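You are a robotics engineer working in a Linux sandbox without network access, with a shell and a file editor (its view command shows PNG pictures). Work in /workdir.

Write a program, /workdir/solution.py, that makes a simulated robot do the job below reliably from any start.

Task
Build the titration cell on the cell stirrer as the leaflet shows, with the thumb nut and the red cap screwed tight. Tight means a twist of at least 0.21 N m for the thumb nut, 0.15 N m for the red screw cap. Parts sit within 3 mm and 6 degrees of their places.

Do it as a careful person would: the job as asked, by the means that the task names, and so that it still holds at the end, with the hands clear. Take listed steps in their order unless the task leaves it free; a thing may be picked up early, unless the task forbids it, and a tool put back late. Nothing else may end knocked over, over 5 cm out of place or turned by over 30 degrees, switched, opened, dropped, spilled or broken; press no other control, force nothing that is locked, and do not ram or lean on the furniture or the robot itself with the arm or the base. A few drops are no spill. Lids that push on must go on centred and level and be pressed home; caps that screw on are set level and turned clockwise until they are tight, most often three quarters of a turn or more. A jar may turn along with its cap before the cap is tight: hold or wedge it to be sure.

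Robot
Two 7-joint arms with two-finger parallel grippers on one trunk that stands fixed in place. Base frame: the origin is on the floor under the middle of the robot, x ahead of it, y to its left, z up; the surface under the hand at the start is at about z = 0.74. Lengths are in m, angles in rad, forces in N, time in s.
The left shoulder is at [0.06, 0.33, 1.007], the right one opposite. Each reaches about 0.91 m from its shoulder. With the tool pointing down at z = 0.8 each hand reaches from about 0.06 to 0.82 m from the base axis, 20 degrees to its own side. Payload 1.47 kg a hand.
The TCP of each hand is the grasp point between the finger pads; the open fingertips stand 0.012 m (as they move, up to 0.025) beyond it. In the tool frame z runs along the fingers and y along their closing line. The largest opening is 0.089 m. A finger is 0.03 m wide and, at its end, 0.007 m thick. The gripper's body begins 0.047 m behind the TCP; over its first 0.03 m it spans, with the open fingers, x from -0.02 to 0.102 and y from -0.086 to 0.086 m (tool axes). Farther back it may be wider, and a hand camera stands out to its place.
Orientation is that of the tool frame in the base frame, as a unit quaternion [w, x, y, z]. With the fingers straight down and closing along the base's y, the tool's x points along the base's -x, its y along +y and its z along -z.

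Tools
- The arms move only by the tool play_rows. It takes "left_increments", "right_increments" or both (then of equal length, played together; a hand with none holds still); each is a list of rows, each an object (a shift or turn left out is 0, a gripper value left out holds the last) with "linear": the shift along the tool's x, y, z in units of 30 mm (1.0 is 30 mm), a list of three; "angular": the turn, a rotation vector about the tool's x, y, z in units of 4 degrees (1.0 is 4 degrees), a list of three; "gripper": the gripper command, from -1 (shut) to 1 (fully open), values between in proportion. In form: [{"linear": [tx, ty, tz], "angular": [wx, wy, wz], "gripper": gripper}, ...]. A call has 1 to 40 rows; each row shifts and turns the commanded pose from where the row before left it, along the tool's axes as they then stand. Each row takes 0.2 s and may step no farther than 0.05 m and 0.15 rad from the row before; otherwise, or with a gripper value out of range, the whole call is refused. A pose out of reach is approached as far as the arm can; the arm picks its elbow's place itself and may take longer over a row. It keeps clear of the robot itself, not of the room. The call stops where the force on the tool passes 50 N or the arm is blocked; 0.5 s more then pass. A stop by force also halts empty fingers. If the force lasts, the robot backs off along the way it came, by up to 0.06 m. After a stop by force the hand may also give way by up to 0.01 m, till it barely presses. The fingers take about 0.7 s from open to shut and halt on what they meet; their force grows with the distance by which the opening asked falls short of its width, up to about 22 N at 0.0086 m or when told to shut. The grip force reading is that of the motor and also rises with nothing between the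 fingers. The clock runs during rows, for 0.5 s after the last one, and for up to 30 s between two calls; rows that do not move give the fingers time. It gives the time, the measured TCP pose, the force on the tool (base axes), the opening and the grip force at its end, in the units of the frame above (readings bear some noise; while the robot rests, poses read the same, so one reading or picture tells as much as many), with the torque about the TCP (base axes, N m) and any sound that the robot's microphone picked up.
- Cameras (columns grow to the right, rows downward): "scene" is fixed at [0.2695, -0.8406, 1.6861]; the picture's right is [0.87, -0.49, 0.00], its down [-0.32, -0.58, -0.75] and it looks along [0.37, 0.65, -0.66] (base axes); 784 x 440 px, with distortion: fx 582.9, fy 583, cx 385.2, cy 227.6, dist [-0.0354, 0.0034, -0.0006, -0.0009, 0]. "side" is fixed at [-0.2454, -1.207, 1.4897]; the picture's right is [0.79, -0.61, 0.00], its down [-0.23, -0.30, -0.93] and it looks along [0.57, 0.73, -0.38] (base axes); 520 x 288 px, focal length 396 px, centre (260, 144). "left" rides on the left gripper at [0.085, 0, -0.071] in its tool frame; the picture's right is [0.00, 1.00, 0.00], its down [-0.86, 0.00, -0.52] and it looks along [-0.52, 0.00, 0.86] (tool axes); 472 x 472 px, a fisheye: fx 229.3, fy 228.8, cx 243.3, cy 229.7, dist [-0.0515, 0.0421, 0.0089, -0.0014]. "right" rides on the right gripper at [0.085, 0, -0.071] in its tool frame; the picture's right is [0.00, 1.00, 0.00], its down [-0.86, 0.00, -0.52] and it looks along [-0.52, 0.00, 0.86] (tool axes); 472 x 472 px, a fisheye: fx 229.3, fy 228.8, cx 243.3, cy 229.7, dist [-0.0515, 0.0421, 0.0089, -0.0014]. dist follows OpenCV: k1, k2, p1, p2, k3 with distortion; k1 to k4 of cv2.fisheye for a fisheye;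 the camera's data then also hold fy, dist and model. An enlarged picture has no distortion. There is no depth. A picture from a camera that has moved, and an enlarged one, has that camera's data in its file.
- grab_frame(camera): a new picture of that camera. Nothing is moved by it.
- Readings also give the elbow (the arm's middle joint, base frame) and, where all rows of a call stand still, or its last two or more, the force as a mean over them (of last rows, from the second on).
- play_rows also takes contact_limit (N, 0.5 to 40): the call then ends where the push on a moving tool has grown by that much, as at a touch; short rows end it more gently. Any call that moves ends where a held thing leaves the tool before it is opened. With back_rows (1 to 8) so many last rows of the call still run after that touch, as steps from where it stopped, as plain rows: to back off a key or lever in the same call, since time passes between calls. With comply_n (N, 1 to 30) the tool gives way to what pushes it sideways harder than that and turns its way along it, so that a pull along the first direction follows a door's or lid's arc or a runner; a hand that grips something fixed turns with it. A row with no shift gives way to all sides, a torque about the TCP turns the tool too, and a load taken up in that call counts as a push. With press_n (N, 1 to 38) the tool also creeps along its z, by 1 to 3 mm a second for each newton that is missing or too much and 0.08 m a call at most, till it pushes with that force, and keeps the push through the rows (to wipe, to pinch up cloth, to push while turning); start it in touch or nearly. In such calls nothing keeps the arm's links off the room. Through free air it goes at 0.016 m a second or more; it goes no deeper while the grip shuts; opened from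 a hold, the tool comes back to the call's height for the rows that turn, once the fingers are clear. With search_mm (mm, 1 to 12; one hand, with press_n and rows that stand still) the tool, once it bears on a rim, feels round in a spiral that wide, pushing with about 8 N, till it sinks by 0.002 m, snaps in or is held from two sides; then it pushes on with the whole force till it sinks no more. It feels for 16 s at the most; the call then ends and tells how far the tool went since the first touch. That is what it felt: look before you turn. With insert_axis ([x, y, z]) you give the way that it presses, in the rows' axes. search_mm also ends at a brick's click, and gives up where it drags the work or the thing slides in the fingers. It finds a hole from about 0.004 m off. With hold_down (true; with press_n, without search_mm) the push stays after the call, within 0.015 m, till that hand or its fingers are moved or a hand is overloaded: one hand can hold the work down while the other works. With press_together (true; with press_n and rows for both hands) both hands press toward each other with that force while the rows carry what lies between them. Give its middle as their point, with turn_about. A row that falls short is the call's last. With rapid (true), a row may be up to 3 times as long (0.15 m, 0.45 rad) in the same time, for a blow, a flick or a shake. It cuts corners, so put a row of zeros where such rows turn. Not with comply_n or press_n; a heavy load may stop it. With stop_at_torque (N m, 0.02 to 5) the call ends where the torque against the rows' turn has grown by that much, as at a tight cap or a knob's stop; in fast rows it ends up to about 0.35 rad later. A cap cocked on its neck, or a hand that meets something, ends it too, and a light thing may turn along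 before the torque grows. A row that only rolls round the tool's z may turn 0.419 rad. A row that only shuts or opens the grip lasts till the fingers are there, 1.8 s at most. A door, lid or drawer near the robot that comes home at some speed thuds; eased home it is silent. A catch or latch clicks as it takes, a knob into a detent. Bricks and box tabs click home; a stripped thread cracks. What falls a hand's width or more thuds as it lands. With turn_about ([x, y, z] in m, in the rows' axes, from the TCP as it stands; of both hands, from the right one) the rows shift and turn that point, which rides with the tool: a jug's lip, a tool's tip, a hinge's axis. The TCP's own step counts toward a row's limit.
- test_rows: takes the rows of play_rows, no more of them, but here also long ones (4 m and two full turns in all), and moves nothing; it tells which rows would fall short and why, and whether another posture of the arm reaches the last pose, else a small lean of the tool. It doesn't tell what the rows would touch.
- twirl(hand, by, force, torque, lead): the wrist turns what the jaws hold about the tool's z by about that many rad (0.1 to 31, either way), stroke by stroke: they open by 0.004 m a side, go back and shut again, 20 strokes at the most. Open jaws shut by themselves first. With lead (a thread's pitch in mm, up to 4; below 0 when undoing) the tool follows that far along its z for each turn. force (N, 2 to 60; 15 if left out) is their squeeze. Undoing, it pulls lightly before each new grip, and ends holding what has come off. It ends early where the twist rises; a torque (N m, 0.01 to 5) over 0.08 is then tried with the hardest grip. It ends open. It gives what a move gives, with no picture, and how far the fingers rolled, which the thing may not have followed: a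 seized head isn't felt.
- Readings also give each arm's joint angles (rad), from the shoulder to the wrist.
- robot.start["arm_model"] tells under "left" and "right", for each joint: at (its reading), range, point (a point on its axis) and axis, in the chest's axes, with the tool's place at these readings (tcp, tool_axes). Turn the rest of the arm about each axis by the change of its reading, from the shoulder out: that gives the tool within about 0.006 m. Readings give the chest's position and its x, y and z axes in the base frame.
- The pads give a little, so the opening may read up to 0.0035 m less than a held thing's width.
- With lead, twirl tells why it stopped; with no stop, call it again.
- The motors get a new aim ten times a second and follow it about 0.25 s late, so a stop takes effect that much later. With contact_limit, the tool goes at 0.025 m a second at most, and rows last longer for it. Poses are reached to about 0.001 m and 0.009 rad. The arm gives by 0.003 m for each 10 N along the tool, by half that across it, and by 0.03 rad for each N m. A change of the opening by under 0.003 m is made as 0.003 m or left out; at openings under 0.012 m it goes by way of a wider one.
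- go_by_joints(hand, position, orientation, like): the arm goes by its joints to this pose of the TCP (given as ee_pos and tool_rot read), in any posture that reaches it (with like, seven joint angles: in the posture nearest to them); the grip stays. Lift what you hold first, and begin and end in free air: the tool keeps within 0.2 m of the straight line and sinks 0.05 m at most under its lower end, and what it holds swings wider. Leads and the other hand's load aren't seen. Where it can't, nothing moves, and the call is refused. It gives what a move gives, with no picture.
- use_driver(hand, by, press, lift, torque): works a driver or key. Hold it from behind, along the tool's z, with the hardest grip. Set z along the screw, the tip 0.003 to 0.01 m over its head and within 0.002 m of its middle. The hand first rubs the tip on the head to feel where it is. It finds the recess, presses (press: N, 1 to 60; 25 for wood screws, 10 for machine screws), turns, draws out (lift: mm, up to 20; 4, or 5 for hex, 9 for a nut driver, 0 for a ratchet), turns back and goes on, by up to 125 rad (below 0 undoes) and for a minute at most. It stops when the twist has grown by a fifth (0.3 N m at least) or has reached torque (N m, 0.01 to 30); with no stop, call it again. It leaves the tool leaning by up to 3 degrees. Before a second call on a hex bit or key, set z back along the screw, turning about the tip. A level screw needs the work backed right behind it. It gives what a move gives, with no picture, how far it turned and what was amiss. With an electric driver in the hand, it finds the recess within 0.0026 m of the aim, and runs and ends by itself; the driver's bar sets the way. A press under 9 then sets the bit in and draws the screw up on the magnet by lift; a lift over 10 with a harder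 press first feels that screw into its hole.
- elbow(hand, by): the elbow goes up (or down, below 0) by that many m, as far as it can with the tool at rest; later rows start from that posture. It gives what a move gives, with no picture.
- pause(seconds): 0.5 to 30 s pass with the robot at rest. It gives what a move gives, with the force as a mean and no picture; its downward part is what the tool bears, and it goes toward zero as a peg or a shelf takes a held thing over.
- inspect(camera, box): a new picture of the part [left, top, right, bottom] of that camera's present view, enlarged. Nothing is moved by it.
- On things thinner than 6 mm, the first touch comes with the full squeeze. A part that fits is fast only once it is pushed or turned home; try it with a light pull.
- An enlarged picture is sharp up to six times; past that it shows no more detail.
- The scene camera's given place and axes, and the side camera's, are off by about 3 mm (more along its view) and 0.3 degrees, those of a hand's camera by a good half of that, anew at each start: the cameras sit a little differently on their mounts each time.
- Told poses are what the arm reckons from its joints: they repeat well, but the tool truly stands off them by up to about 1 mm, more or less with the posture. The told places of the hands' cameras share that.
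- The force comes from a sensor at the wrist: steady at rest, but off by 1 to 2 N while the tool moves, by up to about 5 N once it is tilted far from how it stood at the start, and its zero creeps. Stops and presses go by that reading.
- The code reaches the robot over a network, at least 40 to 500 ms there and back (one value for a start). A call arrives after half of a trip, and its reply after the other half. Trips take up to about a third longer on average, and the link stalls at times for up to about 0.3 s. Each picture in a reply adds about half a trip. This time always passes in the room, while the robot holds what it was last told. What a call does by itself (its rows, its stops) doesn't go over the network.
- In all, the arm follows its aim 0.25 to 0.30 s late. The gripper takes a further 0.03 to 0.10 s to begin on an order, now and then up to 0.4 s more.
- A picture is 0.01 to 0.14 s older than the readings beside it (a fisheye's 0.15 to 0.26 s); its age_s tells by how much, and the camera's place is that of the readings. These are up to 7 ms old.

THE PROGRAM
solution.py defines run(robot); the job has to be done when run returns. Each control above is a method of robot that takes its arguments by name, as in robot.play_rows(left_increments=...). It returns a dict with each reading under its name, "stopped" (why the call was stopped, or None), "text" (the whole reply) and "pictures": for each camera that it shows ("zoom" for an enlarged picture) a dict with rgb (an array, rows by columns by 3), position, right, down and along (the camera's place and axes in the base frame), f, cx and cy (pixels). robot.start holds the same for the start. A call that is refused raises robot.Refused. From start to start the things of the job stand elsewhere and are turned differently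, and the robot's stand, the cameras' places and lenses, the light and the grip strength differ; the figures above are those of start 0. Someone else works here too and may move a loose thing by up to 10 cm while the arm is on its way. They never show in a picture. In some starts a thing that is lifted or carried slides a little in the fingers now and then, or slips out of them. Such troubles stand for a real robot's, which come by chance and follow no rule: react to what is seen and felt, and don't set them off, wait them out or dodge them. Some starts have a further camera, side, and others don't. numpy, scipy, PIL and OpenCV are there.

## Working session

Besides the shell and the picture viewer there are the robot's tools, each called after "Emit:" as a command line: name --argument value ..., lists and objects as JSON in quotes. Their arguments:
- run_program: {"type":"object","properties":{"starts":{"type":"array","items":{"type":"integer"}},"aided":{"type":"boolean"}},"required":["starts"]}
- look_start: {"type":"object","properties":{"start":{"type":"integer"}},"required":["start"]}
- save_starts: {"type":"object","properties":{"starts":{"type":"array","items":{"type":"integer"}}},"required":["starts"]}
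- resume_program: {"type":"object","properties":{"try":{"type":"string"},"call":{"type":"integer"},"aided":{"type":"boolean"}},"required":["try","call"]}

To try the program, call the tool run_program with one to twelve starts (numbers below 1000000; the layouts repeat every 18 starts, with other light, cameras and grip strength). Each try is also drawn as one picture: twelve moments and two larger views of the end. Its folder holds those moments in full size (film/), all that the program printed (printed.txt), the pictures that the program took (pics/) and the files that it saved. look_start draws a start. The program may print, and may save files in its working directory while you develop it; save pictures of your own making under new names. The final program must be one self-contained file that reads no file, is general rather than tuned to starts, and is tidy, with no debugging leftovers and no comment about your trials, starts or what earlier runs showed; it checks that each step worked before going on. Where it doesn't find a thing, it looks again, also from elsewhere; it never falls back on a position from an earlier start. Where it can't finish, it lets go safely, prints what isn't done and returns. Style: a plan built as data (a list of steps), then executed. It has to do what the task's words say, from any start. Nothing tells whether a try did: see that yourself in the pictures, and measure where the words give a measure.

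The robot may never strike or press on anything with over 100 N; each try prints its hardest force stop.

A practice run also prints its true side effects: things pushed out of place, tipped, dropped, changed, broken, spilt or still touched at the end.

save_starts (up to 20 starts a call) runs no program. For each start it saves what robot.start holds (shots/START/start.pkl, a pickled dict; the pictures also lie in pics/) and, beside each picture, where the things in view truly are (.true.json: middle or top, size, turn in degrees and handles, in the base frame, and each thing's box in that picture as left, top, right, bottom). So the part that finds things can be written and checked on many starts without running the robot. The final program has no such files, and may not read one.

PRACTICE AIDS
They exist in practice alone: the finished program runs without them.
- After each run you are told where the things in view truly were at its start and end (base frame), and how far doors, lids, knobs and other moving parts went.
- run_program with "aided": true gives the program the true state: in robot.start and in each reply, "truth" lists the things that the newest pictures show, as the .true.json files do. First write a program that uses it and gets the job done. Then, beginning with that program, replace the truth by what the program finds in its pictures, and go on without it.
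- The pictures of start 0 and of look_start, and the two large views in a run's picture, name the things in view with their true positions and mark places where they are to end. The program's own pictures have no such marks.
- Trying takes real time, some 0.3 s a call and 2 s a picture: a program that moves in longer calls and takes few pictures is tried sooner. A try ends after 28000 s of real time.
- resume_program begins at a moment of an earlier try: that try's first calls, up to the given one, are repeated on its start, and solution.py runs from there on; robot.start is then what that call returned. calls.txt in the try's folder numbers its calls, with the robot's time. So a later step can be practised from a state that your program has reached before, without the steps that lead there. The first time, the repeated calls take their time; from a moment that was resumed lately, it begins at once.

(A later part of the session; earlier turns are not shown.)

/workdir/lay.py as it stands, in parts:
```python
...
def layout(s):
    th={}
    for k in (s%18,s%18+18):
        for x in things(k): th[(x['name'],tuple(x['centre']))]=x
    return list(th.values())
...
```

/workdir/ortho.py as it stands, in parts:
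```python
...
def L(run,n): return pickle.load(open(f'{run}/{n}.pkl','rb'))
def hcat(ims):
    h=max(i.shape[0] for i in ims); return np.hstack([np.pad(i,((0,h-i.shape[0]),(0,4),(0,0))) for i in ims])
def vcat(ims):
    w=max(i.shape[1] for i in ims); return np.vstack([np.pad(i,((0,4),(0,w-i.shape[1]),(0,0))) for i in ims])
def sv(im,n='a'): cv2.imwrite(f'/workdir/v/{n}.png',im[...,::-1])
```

```bash
cd /workdir && cat dev.py && cat ortho.py && cat fing.py && cat e11.py && cat lay.py
```

```text
import numpy as np, pickle, cv2
from scipy.spatial.transform import Rotation as Rot
def quat(q): return Rot.from_quat([q[1],q[2],q[3],q[0]]).as_matrix()
def toq(R):
    q=Rot.from_matrix(R).as_quat(); return [float(q[3]),float(q[0]),float(q[1]),float(q[2])]
def Rz(a): return Rot.from_rotvec([0,0,a]).as_matrix()
def Ry(a): return Rot.from_rotvec([0,a,0]).as_matrix()
def Rx(a): return Rot.from_rotvec([a,0,0]).as_matrix()
def tool(az,tilt=0.):
    "az: azimuth of tool x (camera side); tilt: tool z leans toward the camera side azimuth"
    return Rz(az)@np.diag([1.,-1,-1])@Ry(tilt)
CAM=np.array([0.085,0,-0.071])
class D:
    def __init__(s,robot):
        s.r=robot; s.last=dict(robot.start); s.n=0; s.log=[]
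    def upd(s,r):
        for k,v in r.items():
            if k!='pictures': s.last[k]=v
        return r
    def pose(s,h): return np.array(s.last[h+'_ee_pos']),quat(s.last[h+'_tool_rot'])
    def rows(s,h,p,R,step=0.04,astep=0.13,grip=None,p0=None,R0=None):
        if p0 is None: p0,R0=s.pose(h)
        rv=Rot.from_matrix(R0.T@R).as_rotvec()
        n=max(1,int(np.ceil(max(np.linalg.norm(p-p0)/step,np.linalg.norm(rv)/astep))))
        out=[];Rk=R0
        for i in range(n):
            row={'linear':list(map(float,Rk.T@(p-p0)/n/0.03)),'angular':list(map(float,rv/n/np.radians(4)))}
            if grip is not None: row['gripper']=grip
            out.append(row);Rk=Rk@Rot.from_rotvec(rv/n).as_matrix()
        return out
    def play(s,h,rows,**k):
        for i in range(0,len(rows),40):
            r=s.upd(s.r.play_rows(**{h+'_increments':rows[i:i+40]},**k))
            if r['stopped']: print('  stopped:',r['stopped']); break
        return r
    def move(s,h,p,R=None,step=0.04,astep=0.13,grip=None,**k):
        p=np.array(p,float)
        if R is None: R=s.pose(h)[1]
        r=s.play(h,s.rows(h,p,R,step,astep,grip),**k)
        q,Q=s.pose(h)
        print(h,'move',np.round(p,4),'err',np.round((q-p)*1e3,1),round(float(np.degrees(Rot.from_matrix(R.T@Q).magnitude())),2),'F',s.last[h+'_wrist_force'],'w',s.last[h+'_width'],s.last[h+'_finger_force'],'t',s.last['time_s'])
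        return r
    def joints(s,h,p,R,like=None):
        k={} if like is None else {'like':list(map(float,like))}
        r=s.upd(s.r.go_by_joints(hand=h,position=list(map(float,p)),orientation=toq(R),**k))
        q,Q=s.pose(h)
        print(h,'joints',np.round(p,4),'err',np.round((q-p)*1e3,1),s.last[h+'_joint angles'],r['stopped'],'t',s.last['time_s'])
        return r
    def grip(s,h,w,n=2):
        g=float(np.clip(w/0.089*2-1,-1,1))
        r=s.play(h,[{'gripper':g}]*n); print(h,'grip',w,'->',s.last[h+'_width'],s.last[h+'_finger_force']); return r
    def cam(s,h):
        p,R=s.pose(h); a=np.radians(31.06)
        return p+R@CAM, R@np.array([[0,1,0],[-np.cos(a),0,-np.sin(a)],[-np.sin(a),0,np.cos(a)]]).T
    def pix(s,h,P):
        if h in('scene','side'):
            c=s.r.start['pictures'][h]; v=np.array([c['right'],c['down'],c['along']])@(np.array(P)-c['position'])
            return np.array([c['cx']+c['f']*v[0]/v[2],c['cy']+c['f']*v[1]/v[2]])
        c,A=s.cam(h); v=A.T@(np.array(P)-c); r=np.hypot(v[0],v[1]); t=np.arctan2(r,v[2])
        td=t*(1-0.0515*t**2+0.0421*t**4+0.0089*t**6-0.0014*t**8)
        return np.array([243.3+229.3*td*v[0]/r,229.7+228.8*td*v[1]/r])
    def zoom(s,h,P,half,name=None):
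        u,v=s.pix(h,P); hh=half*440/784 if h=='scene' else half
        r=s.r.inspect(camera=h,box=[int(u-half),int(v-hh),int(u+half),int(v+hh)])
        pic=r['pictures']['zoom']; s.save(pic,name,h,r); return pic
    def frame(s,h,name=None):
        r=s.r.grab_frame(camera=h); pic=r['pictures'][h]; s.save(pic,name,h,r); return pic
    def save(s,pic,name,h,r):
        if name:
            pic=dict(pic); pic['cam']=h; pic['truth']=r.get('truth')
            if h in('left','right'): pic['tcp']=s.pose(h); pic['width']=s.last[h+'_width']
            pickle.dump(pic,open(name+'.pkl','wb'))
    def view(s,h,P,az,elev,dist,joints=True,like=None):
        "camera on azimuth az from P, elev above the horizon, looking at P"
        tilt=np.radians(31.06)-(np.pi/2-elev)
        R=tool(az,tilt); c=np.array(P)+dist*np.array([np.cos(az)*np.cos(elev),np.sin(az)*np.cos(elev),np.sin(elev)])
        return s.joints(h,c-R@CAM,R,like) if joints else s.move(h,c-R@CAM,R)
def T(robot,name,i=0): return [t for t in robot.start['truth'] if t['name']==name][i]
def tip(w): return 0.025-0.055*(1-np.sqrt(1-((w/2-0.0095)/0.055)**2))
def pick(d,h,xy,ztip,dia,az,up=0.12,margin=0.012,tilt=0):
    R=tool(az,tilt); z=ztip+tip(dia); p=np.array([xy[0],xy[1],z])
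    d.move(h,[xy[0],xy[1],1.0],R,grip=float(min(1,(dia+margin)/0.089*2-1)))
    d.move(h,p+[0,0,0.025],R); d.move(h,p,R,step=0.006)
    d.grip(h,0,1); d.move(h,p+[0,0,0.03],R,step=0.008); d.move(h,[xy[0],xy[1],1.0],R)
    return p,R
def put(d,h,p,R,dia,margin=0.012):
    d.move(h,[p[0],p[1],1.0],R); d.move(h,p+[0,0,0.03],R); d.move(h,p+[0,0,0.0005],R,step=0.005,contact_limit=6)
    d.grip(h,min(0.089,dia+margin),2); d.move(h,[p[0],p[1],1.0],R)
def short(r): return ' | '.join(l for l in r['text'].split('\n') if not l.startswith(('left_','right_','chest','time_s','left joints','right joints','stopped in','stops so')))
def state(d,h,tag,r=None):
    print('   ',tag,'p',d.last[h+'_ee_pos'],'F',d.last[h+'_wrist_force'],'T',d.last[h+'_wrist_torque'],'w',d.last[h+'_width'],d.last[h+'_finger_force'],'t',d.last['time_s'],short(r) if r else '')
def truth(d,name,cam='scene'):
    r=d.r.grab_frame(camera=cam)
    for t in r['truth']:
        if t['name']==name: print('    TRUTH',t)
def fine(d,h,p,R):
    d.move(h,p,R)
    for i in range(3):
        e=np.array(p)-d.pose(h)[0]
        if np.linalg.norm(e[:2])<0.0004: break
        d.play(h,[{'linear':list(map(float,R.T@e/0.03))},{}]); print('      fine',np.round((d.pose(h)[0]-p)*1e3,1))
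def down(d,h,dz,lim,step=0.002):
    n=int(np.ceil(dz/step)); r=d.play(h,[{'linear':[0,0,dz/n/0.03]}]*n,contact_limit=lim); state(d,h,'down',r); return r
def press(d,h,f,n=8,**k):
    r=d.play(h,[{}]*n,press_n=f,**k); state(d,h,f'press {f}',r); return r
def release(d,h,w,up=1.03):
    d.grip(h,w,2); state(d,h,'released'); p,R=d.pose(h); d.move(h,p+[0,0,0.02],R,step=0.007); d.move(h,[p[0],p[1],up],R)
def skew_rot(axis,a):
    K=np.array([[0,-axis[2],axis[1]],[axis[2],0,-axis[0]],[-axis[1],axis[0],0]])
    return np.eye(3)+np.sin(a)[:,None,None]*K+(1-np.cos(a))[:,None,None]*(K@K)
class Kin:
    def __init__(s,m,chest=(0,0,1.007)):
        s.q0=np.array(m['at']); s.pt=np.array(m['point'])+chest; s.ax=np.array(m['axis']); s.ax/=np.linalg.norm(s.ax,axis=1)[:,None]
        s.tcp=np.array(m['tcp'])+chest; s.R0=Rot.from_matrix(np.array(m['tool_axes']).T).as_matrix(); s.rng=np.array(m['range'])
    def fk(s,q):
        q=np.atleast_2d(q); R=np.tile(np.eye(3),(len(q),1,1)); t=np.zeros((len(q),3)); P=[];A=[]
        for j in range(7):
            P.append(R@s.pt[j]+t); A.append(R@s.ax[j]); R=R@skew_rot(s.ax[j],q[:,j]-s.q0[j]); t=P[-1]-R@s.pt[j]
        return R@s.tcp+t,R@s.R0,np.stack(P,1),np.stack(A,1)
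    def ik(s,p,R):
        p=np.atleast_2d(p); R=np.reshape(R,(-1,3,3)); w=p-0.247*R[:,:,2]-s.pt[0]
        q=np.tile([0,0.2,0,1.6,0,1.2,0.],(len(p),1)); q[:,0]=np.arctan2(w[:,1],w[:,0])*s.ax[0,2]
        for it in range(25):
            pp,RR,P,A=s.fk(q); e=np.hstack([p-pp,0.25*Rot.from_matrix(R@RR.transpose(0,2,1)).as_rotvec()])
            if it==0:
                x=np.einsum('nji,nj->ni',RR,R[:,:,0]); q[:,6]=np.arctan2(x[:,1],x[:,0])*np.sign(np.sum(A[:,6]*RR[:,:,2],1)); continue
            J=np.concatenate([np.cross(A,pp[:,None]-P),0.25*A],2).transpose(0,2,1); J[:,:,2]=0
            dq=(J.transpose(0,2,1)@np.linalg.solve(J@J.transpose(0,2,1)+1e-4*np.eye(6),e[...,None]))[...,0]
            q+=dq*np.minimum(1,0.4/np.abs(dq).max(1,keepdims=True).clip(1e-9))
        q[:,6]=(q[:,6]+np.pi)%(2*np.pi)-np.pi
        return q,np.linalg.norm(e,axis=1)
import json
MODEL=json.loads('''{"left": {"at": [0.82135, -0.19478, -0.32428, 1.98095, -0.06423, 1.346, -2.6241], "range": [[-3.05433, 3.05433], [-2.02458, 2.05949], [-3.05433, 3.05433], [-0.05236, 3.15905], [-3.05433, 3.05433], [-1.65806, 3.10669], [-3.05433, 3.05433]], "point": [[0.06, 0.33, 0.0], [0.06, 0.33, 0.0], [0.0214, 0.3715, 0.2875], [0.0669, 0.3472, 0.2971], [0.3745, 0.1779, 0.2961], [0.3745, 0.1779, 0.2961], [0.4406, 0.1404, 0.1992]], "axis": [[0.0, 0.0, -1.0], [0.7321, 0.6812, 0.0], [0.1319, -0.1418, -0.9811], [0.4811, 0.8745, -0.0617], [-0.8474, 0.4819, 0.2229], [0.4945, 0.8692, 0.001], [-0.0005, -0.0008, 1.0]], "slides": [false, false, false, false, false, false, false], "tcp": [0.4407, 0.1405, 0.0494], "tool_axes": [[-1.0, -0.0002, -0.0005], [-0.0002, 1.0, 0.0008], [0.0005, 0.0008, -1.0]]}, "right": {"at": [1.36589, -0.62081, -0.75643, 2.04779, -0.41312, 1.57307, -2.43142], "range": [[-3.05433, 3.05433], [-2.02458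, 2.05949], [-3.05433, 3.05433], [-0.05236, 3.15905], [-3.05433, 3.05433], [-1.65806, 3.10669], [-3.05433, 3.05433]], "point": [[0.06, -0.33, 0.0], [0.06, -0.33, 0.0], [0.0253, -0.4969, 0.2383], [0.0669, -0.4738, 0.2605], [0.3467, -0.2741, 0.3324], [0.3467, -0.2741, 0.3324], [0.4045, -0.2247, 0.2355]], "axis": [[0.0, 0.0, 1.0], [-0.9791, 0.2034, 0.0], [-0.1184, -0.5696, 0.8134], [-0.5985, 0.6946, 0.3993], [0.7583, 0.6519, 0.0025], [-0.6519, 0.7583, -0.0023], [0.0017, -0.0016, -1.0]], "slides": [false, false, false, false, false, false, false], "tcp": [0.4047, -0.225, 0.0857], "tool_axes": [[-1.0, 0.0001, -0.0017], [0.0001, 1.0, -0.0016], [0.0017, -0.0016, -1.0]]}}''')
KIN={h:Kin(MODEL[h]) for h in MODEL}
def go(d,h,p,R):
    q,e=KIN[h].ik(np.array(p,float),R); print('    ik',np.round(q[0],2),round(float(e[0]),4)); return d.joints(h,np.array(p,float),R,q[0])
def pick(d,h,xy,ztip,dia,az,up=0.12,margin=0.012,tilt=0,zup=1.0):
    R=tool(az,tilt); z=ztip+tip(dia); p=np.array([xy[0],xy[1],z])
    go(d,h,[xy[0],xy[1],zup],R)
    d.move(h,p+[0,0,0.025+max(0,0.04-dia)],R,grip=float(min(1,(dia+margin)/0.089*2-1))); d.move(h,p,R,step=0.008)
    d.grip(h,0,1); d.move(h,p+[0,0,0.03],R,step=0.008); d.move(h,[xy[0],xy[1],zup],R); print('    q',d.last[h+'_joint angles'])
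    return p,R
import numpy as np, pickle, cv2
def proj(pic,P):
    A=np.array([pic['right'],pic['down'],pic['along']]); v=(P-np.array(pic['position']))@A.T
    x=v[...,0]/v[...,2]; y=v[...,1]/v[...,2]
    if pic.get('model')=='fisheye':
        r=np.hypot(v[...,0],v[...,1])+1e-12; t=np.arctan2(r,v[...,2]); k=pic['dist']
        td=t*(1+k[0]*t**2+k[1]*t**4+k[2]*t**6+k[3]*t**8); x=td*v[...,0]/r; y=td*v[...,1]/r
    elif pic.get('model')=='radial':
        k=pic['dist']; r2=x*x+y*y; s=1+k[0]*r2+k[1]*r2*r2
        x,y=x*s+2*k[2]*x*y+k[3]*(r2+2*x*x), y*s+k[2]*(r2+2*y*y)+2*k[3]*x*y
    return np.stack([pic['cx']+pic['f']*x,pic['cy']+pic.get('fy',pic['f'])*y],-1)
def ortho(pic,O,ex,ey,xr,yr,ppm,grid=5,gain=1.,gamma=1.):
    xs=np.arange(xr[0],xr[1],1/ppm); ys=np.arange(yr[1],yr[0],-1/ppm)
    P=O+xs[None,:,None]*1e-3*ex+ys[:,None,None]*1e-3*ey
    uv=proj(pic,P).astype(np.float32)
    im=cv2.remap(pic['rgb'],uv[...,0],uv[...,1],cv2.INTER_CUBIC)
    im=np.clip(255*(im/255.*gain)**gamma,0,255).astype(np.uint8)
    if grid:
        ov=im.copy()
        for x in range(int(np.ceil(xr[0]/grid))*grid,int(xr[1])+1,grid):
            u=int(round((x-xr[0])*ppm)); cv2.line(ov,(u,0),(u,im.shape[0]),(0,255,255),1)
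        for y in range(int(np.ceil(yr[0]/grid))*grid,int(yr[1])+1,grid):
            v=int(round((yr[1]-y)*ppm)); cv2.line(ov,(0,v),(im.shape[1],v),(0,255,255),1)
        im=cv2.addWeighted(im,0.8,ov,0.2,0)
        for x in range(int(np.ceil(xr[0]/grid/2))*grid*2,int(xr[1])+1,grid*2):
            cv2.putText(im,str(x),(int((x-xr[0])*ppm)-6,10),0,0.35,(255,255,0),1)
        for y in range(int(np.ceil(yr[0]/grid/2))*grid*2,int(yr[1])+1,grid*2):
            cv2.putText(im,str(y),(0,int((yr[1]-y)*ppm)+4),0,0.35,(255,255,0),1)
    return im
def L(run,n): return pickle.load(open(f'{run}/{n}.pkl','rb'))
def hcat(ims):
    h=max(i.shape[0] for i in ims); return np.hstack([np.pad(i,((0,h-i.shape[0]),(0,4),(0,0))) for i in ims])
def vcat(ims):
    w=max(i.shape[1] for i in ims); return np.vstack([np.pad(i,((0,4),(0,w-i.shape[1]),(0,0))) for i in ims])
def sv(im,n='a'): cv2.imwrite(f'/workdir/v/{n}.png',im[...,::-1])
exec(open('src/a_base.py').read())
from ortho import *
S=[0,1,2,3,5,6,7,8,9,10,12,13]
def mask(p,boxes,shift=np.zeros(3)):
    pos,R=p['tcp']; m=np.zeros((472,472),np.uint8)
    a=np.radians(31.06); A=np.array([p['right'],p['down'],p['along']])
    for b in boxes:
        uv=proj(p,pos+(lattice(*b)-shift)@R.T); cv2.fillConvexPoly(m,cv2.convexHull((uv*16).round().astype(np.int32)),255,cv2.LINE_AA,4)
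    return m
ims=[]
for s in S:
  for h in('left','right'):
    out=[]
    for w in (20,40):
        p=L(f'runs/014_start{s}',f'{h}_fing{w}'); B=finger_boxes(p['width']); g=np.log(p['rgb'].mean(2)+6).astype(np.float32)
        A=np.array([p['right'],p['down'],p['along']]); pos,R=p['tcp']
        d=(pos+R@[0.016,0,0.025]-p['position'])@A[2]
        for side in (B[:3],B[4:7]):
            m=mask(p,side)/255.; t=(cv2.GaussianBlur(m,(0,0),4)-cv2.GaussianBlur(m,(0,0),1)).astype(np.float32)[:260]
            r=cv2.matchTemplate(cv2.copyMakeBorder(g,40,40,40,40,cv2.BORDER_REPLICATE)[:340],t,cv2.TM_CCORR); v,u=np.unravel_index(r.argmax(),r.shape)
            out+=[(u-40)*d/p['f']*1e3,(v-40)*d/p['f']*1e3]
        if w==20 and len(ims)<3 and s>1:
            m=mask(p,B); im=np.clip(p['rgb']*1.8,0,255).astype(np.uint8); e=cv2.Canny(m,50,100); im[e>0]=(255,0,0); ims.append(im)
    o=np.array(out); print(s,h[0],'told',np.round(R.T@(p['position']-pos)*1e3,1),'w20 uv',np.round([(o[0]+o[2])/2,(o[1]+o[3])/2],2),'sep',round(o[0]-o[2],2),'w40',np.round([(o[4]+o[6])/2,(o[5]+o[7])/2],2),'sep',round(o[4]-o[6],2),'dv',round(o[5]-o[7],2))
sv(hcat(ims))
def run(robot):
    d=D(robot); rad=np.radians
    for h,sg in (('left',1),('right',-1)):
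        go(d,h,[0.28,0.33*sg,1.12],tool(0,rad(10)))
    for h,sg in (('left',1),('right',-1)):
        for k,(x,y) in enumerate([(0.46,0.28),(0.70,0.28),(0.62,0.06)] if sg>0 else [(0.46,-0.26),(0.70,-0.2),(0.46,-0.0)]):
            az=np.arctan2(y-0.33*sg,x-0.06); R=tool(az,rad(15)); go(d,h,np.array([x,y,1.16])-R@CAM,R)
            if k==0: d.grip(h,0.089,2)
            d.frame(h,f'{h}{k}_f'); d.zoom(h,[x,y,0.74],120,f'{h}{k}_z')
            if k==1:
                for w in (0.02,0.04):
                    d.grip(h,w,4); p,R=d.pose(h); d.zoom(h,p+R[:,2]*0.018,40 if w<0.03 else 60,f'{h}_fing{int(w*1000)}')
                d.grip(h,0.089,4)
        go(d,h,[0.28,0.33*sg,1.12],tool(0,rad(10)))
    d.frame('scene','scene')
    d.grip('left',0,1); d.grip('right',0,1)
import json, numpy as np, os
def things(s):
    th={}
    for c in ['scene','left','right','side']:
        try: t=json.load(open(f'/workdir/shots/{s}/pics/000_{c}.true.json'))['things']
        except Exception: continue
        for x in t: th[(x['name'],tuple(x['centre']))]=x
    return list(th.values())
def layout(s):
    th={}
    for k in (s%18,s%18+18):
        for x in things(k): th[(x['name'],tuple(x['centre']))]=x
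    return list(th.values())
if __name__=='__main__':
    for x in layout(4): print(x['name'],x['centre'],x['size'],x['yaw'],x['foot_top_z'])
    SH={'L':np.array([.06,.33]),'R':np.array([.06,-.33])}
    for s in range(18):
        out=[]
        for x in layout(s):
            n=x['name']
            if n.split()[0] in('teal','brass') or x['centre'][1]<-0.44: continue
            c=np.array(x['centre'][:2]); out.append(f"{n[:9]} {np.linalg.norm(c-SH['R']):.2f}/{np.linalg.norm(c-SH['L']):.2f}")
        print(s,'; '.join(sorted(out)))
```

```bash
cd /workdir && python lay.py | head -24; ls runs; ls runs/014_start5; python - <<'E'
import pickle
s=pickle.load(open('shots/5/start.pkl','rb'))
print(s.keys()); print({k:(v if k not in('pictures','text','arm_model') else '..') for k,v in s.items()})
for k,p in s['pictures'].items(): print(k,{a:(b if a!='rgb' else b.shape) for a,b in p.items()})
E
```

```text
cell stirrer [0.386, -0.149, 0.831] [0.11, 0.15, 0.181] 114.0 [0.74, 0.921]
glass cell body [0.383, 0.099, 0.79] [0.076, 0.074, 0.1] 38.0 [0.74, 0.84]
stirring disc [0.608, 0.143, 0.745] [0.02, 0.02, 0.011] 132.0 [0.74, 0.751]
cell lid [0.469, 0.301, 0.76] [0.087, 0.123, 0.041] -99.0 [0.74, 0.781]
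rubber septum [0.565, -0.304, 0.774] [0.017, 0.017, 0.015] -99.0 [0.767, 0.782]
wide joint sleeve [0.582, -0.185, 0.772] [0.027, 0.026, 0.021] -99.0 [0.762, 0.783]
narrow joint sleeve [0.576, -0.225, 0.772] [0.019, 0.018, 0.021] -99.0 [0.762, 0.783]
narrow joint sleeve [0.571, -0.265, 0.772] [0.019, 0.018, 0.021] -99.0 [0.762, 0.783]
generator electrode [0.678, -0.075, 0.785] [0.024, 0.024, 0.09] 149.0 [0.74, 0.83]
orange drying tube [0.628, -0.233, 0.793] [0.022, 0.022, 0.062] -99.0 [0.762, 0.824]
black indicator electrode [0.622, -0.272, 0.796] [0.015, 0.015, 0.104] -99.0 [0.744, 0.848]
gas inlet tube [0.616, -0.312, 0.794] [0.015, 0.015, 0.1] -99.0 [0.744, 0.844]
thumb nut [0.407, -0.036, 0.748] [0.028, 0.027, 0.016] 164.0 [0.74, 0.756]
red screw cap [0.605, 0.025, 0.751] [0.027, 0.027, 0.022] -106.0 [0.74, 0.761]
electrode holder [0.599, -0.249, 0.757] [0.164, 0.092, 0.034] -99.0 [0.74, 0.774]
turntable knob [0.5, -0.495, 0.748] [0.032, 0.03, 0.016] 90.0 [0.74, 0.756]
0 black ind 0.71/0.92; cell lid 0.82/0.56; cell stir 0.67/0.67; gas inlet 0.72/0.95; generator 0.75/0.77; glass cel 0.89/0.73; narrow jo 0.65/0.85; narrow jo 0.66/0.89; orange dr 0.70/0.88; red screw 0.58/0.59; rubber se 0.67/0.92; stirring  0.54/0.76; thumb nut 0.62/0.54; wide join 0.64/0.82
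1 black ind 0.59/0.82; cell lid 0.72/0.57; cell stir 0.68/0.69; electrode 0.58/0.79; gas inlet 0.58/0.84; generator 0.45/0.69; glass cel 0.64/0.43; narrow jo 0.54/0.78; narrow jo 0.56/0.76; orange dr 0.61/0.81; red screw 0.55/0.61; rubber se 0.53/0.80; stirring  0.88/0.63; thumb nut 0.86/0.68; wide join 0.58/0.74
2 black ind 0.63/0.84; cell lid 0.80/0.62; cell stir 0.64/0.62; electrode 0.60/0.81; gas inlet 0.63/0.87; generator 0.65/0.76; glass cel 0.59/0.44; narrow jo 0.57/0.78; narrow jo 0.57/0.81; orange dr 0.62/0.81; red screw 0.40/0.53; rubber se 0.58/0.85; stirring  0.50/0.65; thumb nut 0.51/0.71; wide join 0.57/0.74
3 black ind 0.68/0.88; cell lid 0.81/0.50; cell stir 0.72/0.74; gas inlet 0.69/0.92; generator 0.54/0.59; glass cel 0.75/0.59; narrow jo 0.63/0.82; narrow jo 0.63/0.86; orange dr 0.68/0.85; red screw 0.66/0.59; rubber se 0.64/0.89; stirring  0.52/0.63; thumb nut 0.88/0.72; wide join 0.62/0.79
4 black ind 0.56/0.82; cell lid 0.75/0.41; cell stir 0.37/0.58; electrode 0.55/0.79; gas inlet 0.56/0.85; generator 0.67/0.74; glass cel 0.54/0.40; narrow jo 0.52/0.78; narrow jo 0.53/0.76; orange dr 0.58/0.80; red screw 0.65/0.62; rubber se 0.51/0.81; stirring  0.72/0.58; thumb nut 0.45/0.50; wide join 0.54/0.73
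5 black ind 0.65/0.89; cell lid 0.88/0.67; cell stir 0.65/0.73; electrode 0.63/0.86; gas inlet 0.64/0.91; generator 0.73/0.58; glass cel 0.64/0.59; narrow jo 0.60/0.85; narrow jo 0.61/0.82; orange dr 0.66/0.86; red screw 0.42/0.54; rubber se 0.59/0.87; stirring  0.45/0.66; thumb nut 0.69/0.52; wide join 0.62/0.80
6 black ind 0.61/0.87; cell lid 0.82/0.51; cell stir 0.66/0.73; electrode 0.59/0.83; gas inlet 0.61/0.89; generator 0.41/0.73; glass cel 0.75/0.68; narrow jo 0.56/0.83; narrow jo 0.57/0.80; orange dr 0.62/0.84; red screw 0.44/0.69; rubber se 0.56/0.85; stirring  0.65/0.53; thumb nut 0.69/0.47; wide join 0.59/0.78
7 black ind 0.67/0.90; cell lid 0.90/0.70; cell stir 0.61/0.68; gas inlet 0.66/0.91; generator 0.54/0.77; glass cel 0.55/0.43; narrow jo 0.63/0.85; narrow jo 0.65/0.83; orange dr 0.70/0.89; red screw 0.49/0.58; rubber se 0.61/0.86; stirring  0.75/0.61; thumb nut 0.74/0.69; wide join 0.68/0.82
002_start0
003_start16
004_start11
005_start11
006_start11
008_start4
009_start13
009_start4
010_start4
011_start4
012_start4
013_start4
014_start0
014_start1
014_start10
014_start12
014_start13
014_start2
014_start3
014_start5
014_start6
014_start7
014_start8
014_start9
calls.txt
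film
film.png
left0_f.pkl
left0_z.pkl
left1_f.pkl
left1_z.pkl
left2_f.pkl
left2_z.pkl
left_fing20.pkl
left_fing40.pkl
pics
printed.txt
right0_f.pkl
right0_z.pkl
right1_f.pkl
right1_z.pkl
right2_f.pkl
right2_z.pkl
right_fing20.pkl
right_fing40.pkl
scene.pkl
solution.py
dict_keys(['stopped', 'text', 'time_s', 'left_ee_pos', 'left_tool_rot', 'left_wrist_force', 'left_wrist_torque', 'left_width', 'left_finger_force', 'left_joint angles', 'left_elbow', 'right_ee_pos', 'right_tool_rot', 'right_wrist_force', 'right_wrist_torque', 'right_width', 'right_finger_force', 'right_joint angles', 'right_elbow', 'chest position', 'chest axes', 'pictures', 'arm_model'])
{'stopped': None, 'text': '..', 'time_s': 0.0, 'left_ee_pos': [0.4366, 0.1519, 1.0081], 'left_tool_rot': [0.0, 0.0, 1.0, 0.0], 'left_wrist_force': [0.0, 0.0, 0.0], 'left_wrist_torque': [0.0, 0.0, 0.0], 'left_width': 0.0887, 'left_finger_force': 0.2, 'left_joint angles': [0.693, -0.206, -0.232, 2.135, -0.051, 1.208, -2.658], 'left_elbow': [0.0601, 0.346, 1.3038], 'right_ee_pos': [0.4223, -0.189, 1.0737], 'right_tool_rot': [0.0, -0.001, 1.0, 0.0], 'right_wrist_force': [0.0, 0.0, 0.0], 'right_wrist_torque': [0.0, 0.0, 0.0], 'right_width': 0.0887, 'right_finger_force': 0.1, 'right_joint angles': [1.429, -0.504, -0.822, 2.032, -0.365, 1.475, -2.433], 'right_elbow': [0.0828, -0.4449, 1.281], 'chest position': [-0.0001, 0.0001, 1.0069], 'chest axes': [[1.0, 0.0004, 0.0], [-0.0004, 1.0, 0.0], [0.0, 0.0, 1.0]], 'pictures': '..', 'arm_model': '..'}
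scene {'position': array([ 0.4215, -0.4441,  1.594 ]), 'right': array([ 0.8231, -0.5679,  0.    ]), 'down': array([-0.4685, -0.6791, -0.5651]), 'along': array([ 0.3209,  0.4651, -0.825 ]), 'f': 505.0, 'cx': 385.2, 'cy': 227.6, 'fy': 505.0, 'dist': array([-0.0354,  0.0034, -0.0006, -0.0009,  0.    ]), 'model': 'radial', 'age_s': 0.104, 'rgb': (440, 784, 3)}
right {'position': array([ 0.3376, -0.1886,  1.1442]), 'right': array([-0.0032,  1.    , -0.0012]), 'down': array([0.8558, 0.0034, 0.5173]), 'along': array([ 5.173e-01,  7.000e-04, -8.558e-01]), 'f': 229.3, 'cx': 243.3, 'cy': 229.7, 'fy': 228.8, 'dist': array([-0.0515,  0.0421,  0.0089, -0.0014]), 'model': 'fisheye', 'age_s': 0.216, 'rgb': (472, 472, 3)}
left {'position': array([0.3525, 0.151 , 1.0795]), 'right': array([-0.0022,  1.    , -0.0012]), 'down': array([0.8563, 0.0025, 0.5165]), 'along': array([ 5.165e-01,  2.000e-04, -8.563e-01]), 'f': 229.3, 'cx': 243.3, 'cy': 229.7, 'fy': 228.8, 'dist': array([-0.0515,  0.0421,  0.0089, -0.0014]), 'model': 'fisheye', 'age_s': 0.234, 'rgb': (472, 472, 3)}
side {'position': array([-0.0717, -0.8689,  1.341 ]), 'right': array([ 0.7316, -0.6817,  0.    ]), 'down': array([-0.2677, -0.2873, -0.9197]), 'along': array([ 0.6269,  0.6729, -0.3927]), 'f': 395.6, 'cx': 260.0, 'cy': 144.0, 'age_s': 0.11, 'rgb': (288, 520, 3)}
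```

```bash
cd /workdir && cat pk.py && python - <<'E'
from ortho import *
r='runs/014_start5'
a=vcat([hcat([L(r,f'{h}{k}_{t}')['rgb'] for k in range(3)]) for h,t in (('left','f'),('right','f'),('right','z'))])
sv(a)
E
```

```text
import sys,pickle,glob
from PIL import Image, ImageDraw
out=sys.argv[1]; cols=int(sys.argv[2]); run=sys.argv[3]; names=sys.argv[4:]
ims=[Image.fromarray(pickle.load(open(f'{run}/{n}.pkl','rb'))['rgb']) for n in names]
w=max(i.width for i in ims); h=max(i.height for i in ims)
W=Image.new('RGB',(w*cols,h*((len(ims)+cols-1)//cols)))
for k,i in enumerate(ims):
    ImageDraw.Draw(i).text((3,3),names[k],fill=(255,0,255)); W.paste(i,((k%cols)*w,(k//cols)*h))
W.save(out)
```

View /workdir/v/a.png

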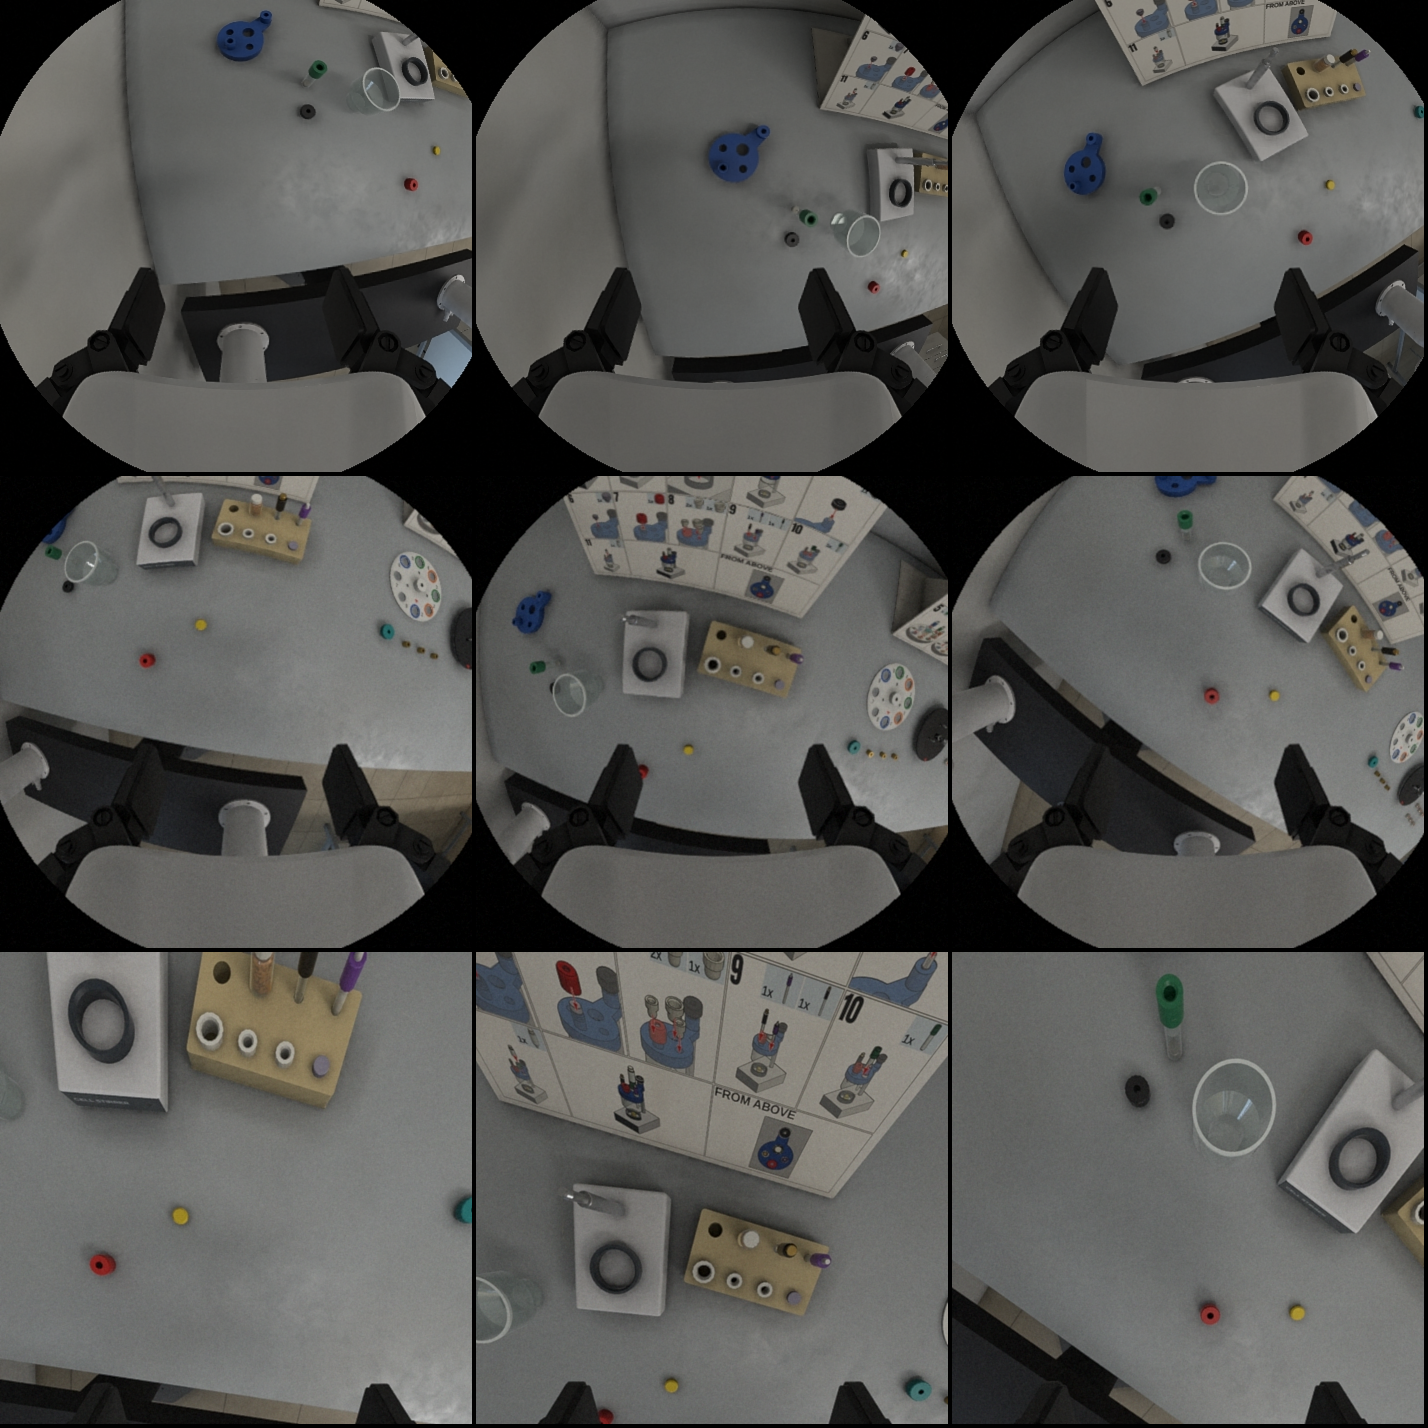

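View /workdir/start0/pics/000_scene.png

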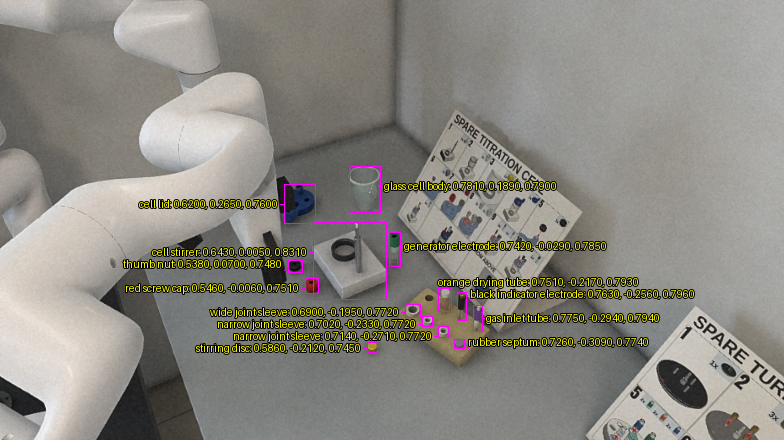

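```bash
cd /workdir && cat e9.py | head -70; cat runs/013_start4/calls.txt | tail -12; python - <<'E'
from lay import *
import collections
d=collections.defaultdict(list)
for s in range(18):
    for x in layout(s): d[x['name']].append(x['centre']+[x['foot_top_z'][0]])
for k,v in d.items(): v=np.array(v); print(k,len(v),v.min(0),v.max(0))
print(layout(3)[0])
E
```

```text
def rows_of(poses):
    out=[]
    for (p0,R0),(p1,R1) in zip(poses,poses[1:]):
        out.append({'linear':list(map(float,R0.T@(p1-p0)/0.03)),'angular':list(map(float,Rot.from_matrix(R0.T@R1).as_rotvec()/np.radians(4)))})
    return out
def tr(d,name,h='right'):
    r=d.r.grab_frame(camera=h)
    for t in r['truth']:
        if t['name'] in name: print('    TRUTH',t['name'],t['centre'],t['foot_top_z'],t['yaw'],t['tilt'])
def run(robot):
    d=D(robot); rad=np.radians; h='right'
    p,R=d.pose(h); C=np.array([p[0],p[1],0.924]); print(p,d.last['right_joint angles'])
    G=lambda w:{'gripper':float(w/0.089*2-1)}
    def pose(az,tilt,turned):
        R=tool(az,tilt); return C-[0,0,turned*0.00125/2/np.pi]-R[:,2]*tip(0.028),R
    d.grip(h,0.038); d.move(h,p+[0,0,0.03]); a0=rad(35); turned=0
    t=rad(25); half=rad(45); P=pose(a0+half,t,0); go(d,h,P[0]+[0,0,0.03],P[1]); d.move(h,*P,step=0.008)
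    for k in range(8):
        d.play(h,[G(0)]); state(d,h,'shut')
        r=d.play(h,rows_of([pose(a0+half-a,t,turned+a) for a in np.linspace(0,2*half,12)]),stop_at_torque=0.15); state(d,h,'turn'); turned+=2*half
        d.play(h,[G(0.038)]+rows_of([pose(a0-half+a,t,turned) for a in np.linspace(0,2*half,12)]))
        if k%3==1: tr(d,('thumb nut','cell stirrer'))
    p,R=d.pose(h); d.move(h,p+[0,0,0.03]); half=1.9; t=0
    P=pose(a0+half,t,turned); go(d,h,P[0]+[0,0,0.03],P[1]); d.move(h,*P,step=0.008)
    for k in range(6):
        d.play(h,[G(0)]); state(d,h,'shut')
        r=d.play(h,rows_of([pose(a0+half-a,t,turned+a) for a in np.linspace(0,2*half,11)]),stop_at_torque=0.15); state(d,h,'turn'); turned+=2*half; print(d.last['right_joint angles'])
        if r['stopped']: break
        d.play(h,[G(0.038)]+rows_of([pose(a0-half+a,t,turned) for a in np.linspace(0,2*half,11)])); print(d.last['right_joint angles'])
        if k%3==2: tr(d,('thumb nut','cell stirrer'))
    d.play(h,[G(0)])
    for k in range(60):
        r=d.play(h,[{'angular':[0,0,1.0]},{},{}]); T=r['right_wrist_torque'][2]; print(k,r['right_joint angles'][6],r['right_wrist_torque'],r['right_wrist_force'],short(r))
        if abs(T)>0.25: break
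    tr(d,('thumb nut','cell stirrer'))
    for k in range(16):
        r=d.play(h,[{'angular':[0,0,0.5]},{},{}]); T=r['right_wrist_torque'][2]; print(k,r['right_joint angles'][6],r['right_wrist_torque'],r['right_wrist_force'],short(r))
        if k%4==3: tr(d,('thumb nut','cell stirrer'))
    release(d,h,0.04); tr(d,('thumb nut','cell stirrer'))
162 379.5 s play_rows
163 380.5 s play_rows
164 380.6 s grab_frame
165 381.6 s play_rows
166 383.2 s play_rows
167 389.3 s play_rows
168 389.4 s grab_frame
169 389.4 s inspect
170 391.2 s play_rows
171 392.2 s play_rows
172 393.1 s play_rows
173 393.2 s grab_frame
cell stirrer 19 [ 0.386 -0.149  0.831  0.74 ] [0.734 0.28  0.831 0.74 ]
glass cell body 18 [ 0.378 -0.021  0.79   0.74 ] [0.781 0.33  0.79  0.74 ]
stirring disc 19 [ 0.463 -0.212  0.745  0.74 ] [0.729 0.343 0.745 0.74 ]
cell lid 18 [0.469 0.136 0.76  0.74 ] [0.782 0.343 0.76  0.74 ]
rubber septum 18 [ 0.517 -0.359  0.774  0.767] [ 0.726 -0.233  0.774  0.767]
wide joint sleeve 19 [ 0.536 -0.239  0.772  0.762] [ 0.716 -0.125  0.772  0.762]
narrow joint sleeve 38 [ 0.523 -0.319  0.772  0.762] [ 0.714 -0.161  0.772  0.762]
generator electrode 18 [ 0.449 -0.356  0.785  0.74 ] [0.742 0.145 0.785 0.74 ]
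orange drying tube 20 [ 0.581 -0.282  0.793  0.762] [ 0.751 -0.174  0.793  0.762]
black indicator electrode 19 [ 0.574 -0.322  0.796  0.744] [ 0.763 -0.213  0.796  0.744]
gas inlet tube 18 [ 0.568 -0.361  0.794  0.744] [ 0.775 -0.251  0.794  0.744]
thumb nut 20 [ 0.377 -0.188  0.748  0.74 ] [0.79  0.252 0.748 0.74 ]
red screw cap 19 [ 0.382 -0.344  0.751  0.74 ] [0.661 0.144 0.751 0.74 ]
brass spacer 18 [ 0.49  -0.655  0.748  0.74 ] [ 0.64  -0.555  0.748  0.74 ]
electrode holder 12 [ 0.552 -0.3    0.757  0.74 ] [ 0.683 -0.191  0.757  0.74 ]
turntable knob 6 [ 0.5   -0.545  0.748  0.74 ] [ 0.55  -0.445  0.748  0.74 ]
cell leaflet 1 [ 0.815 -0.074  0.873  0.74 ] [ 0.815 -0.074  0.873  0.74 ]
{'name': 'cell stirrer', 'centre': [0.712, -0.02, 0.831], 'size': [0.11, 0.15, 0.181], 'yaw': -91.0, 'tilt': 0, 'foot_top_z': [0.74, 0.921], 'box': [265, 136, 313, 189]}
```

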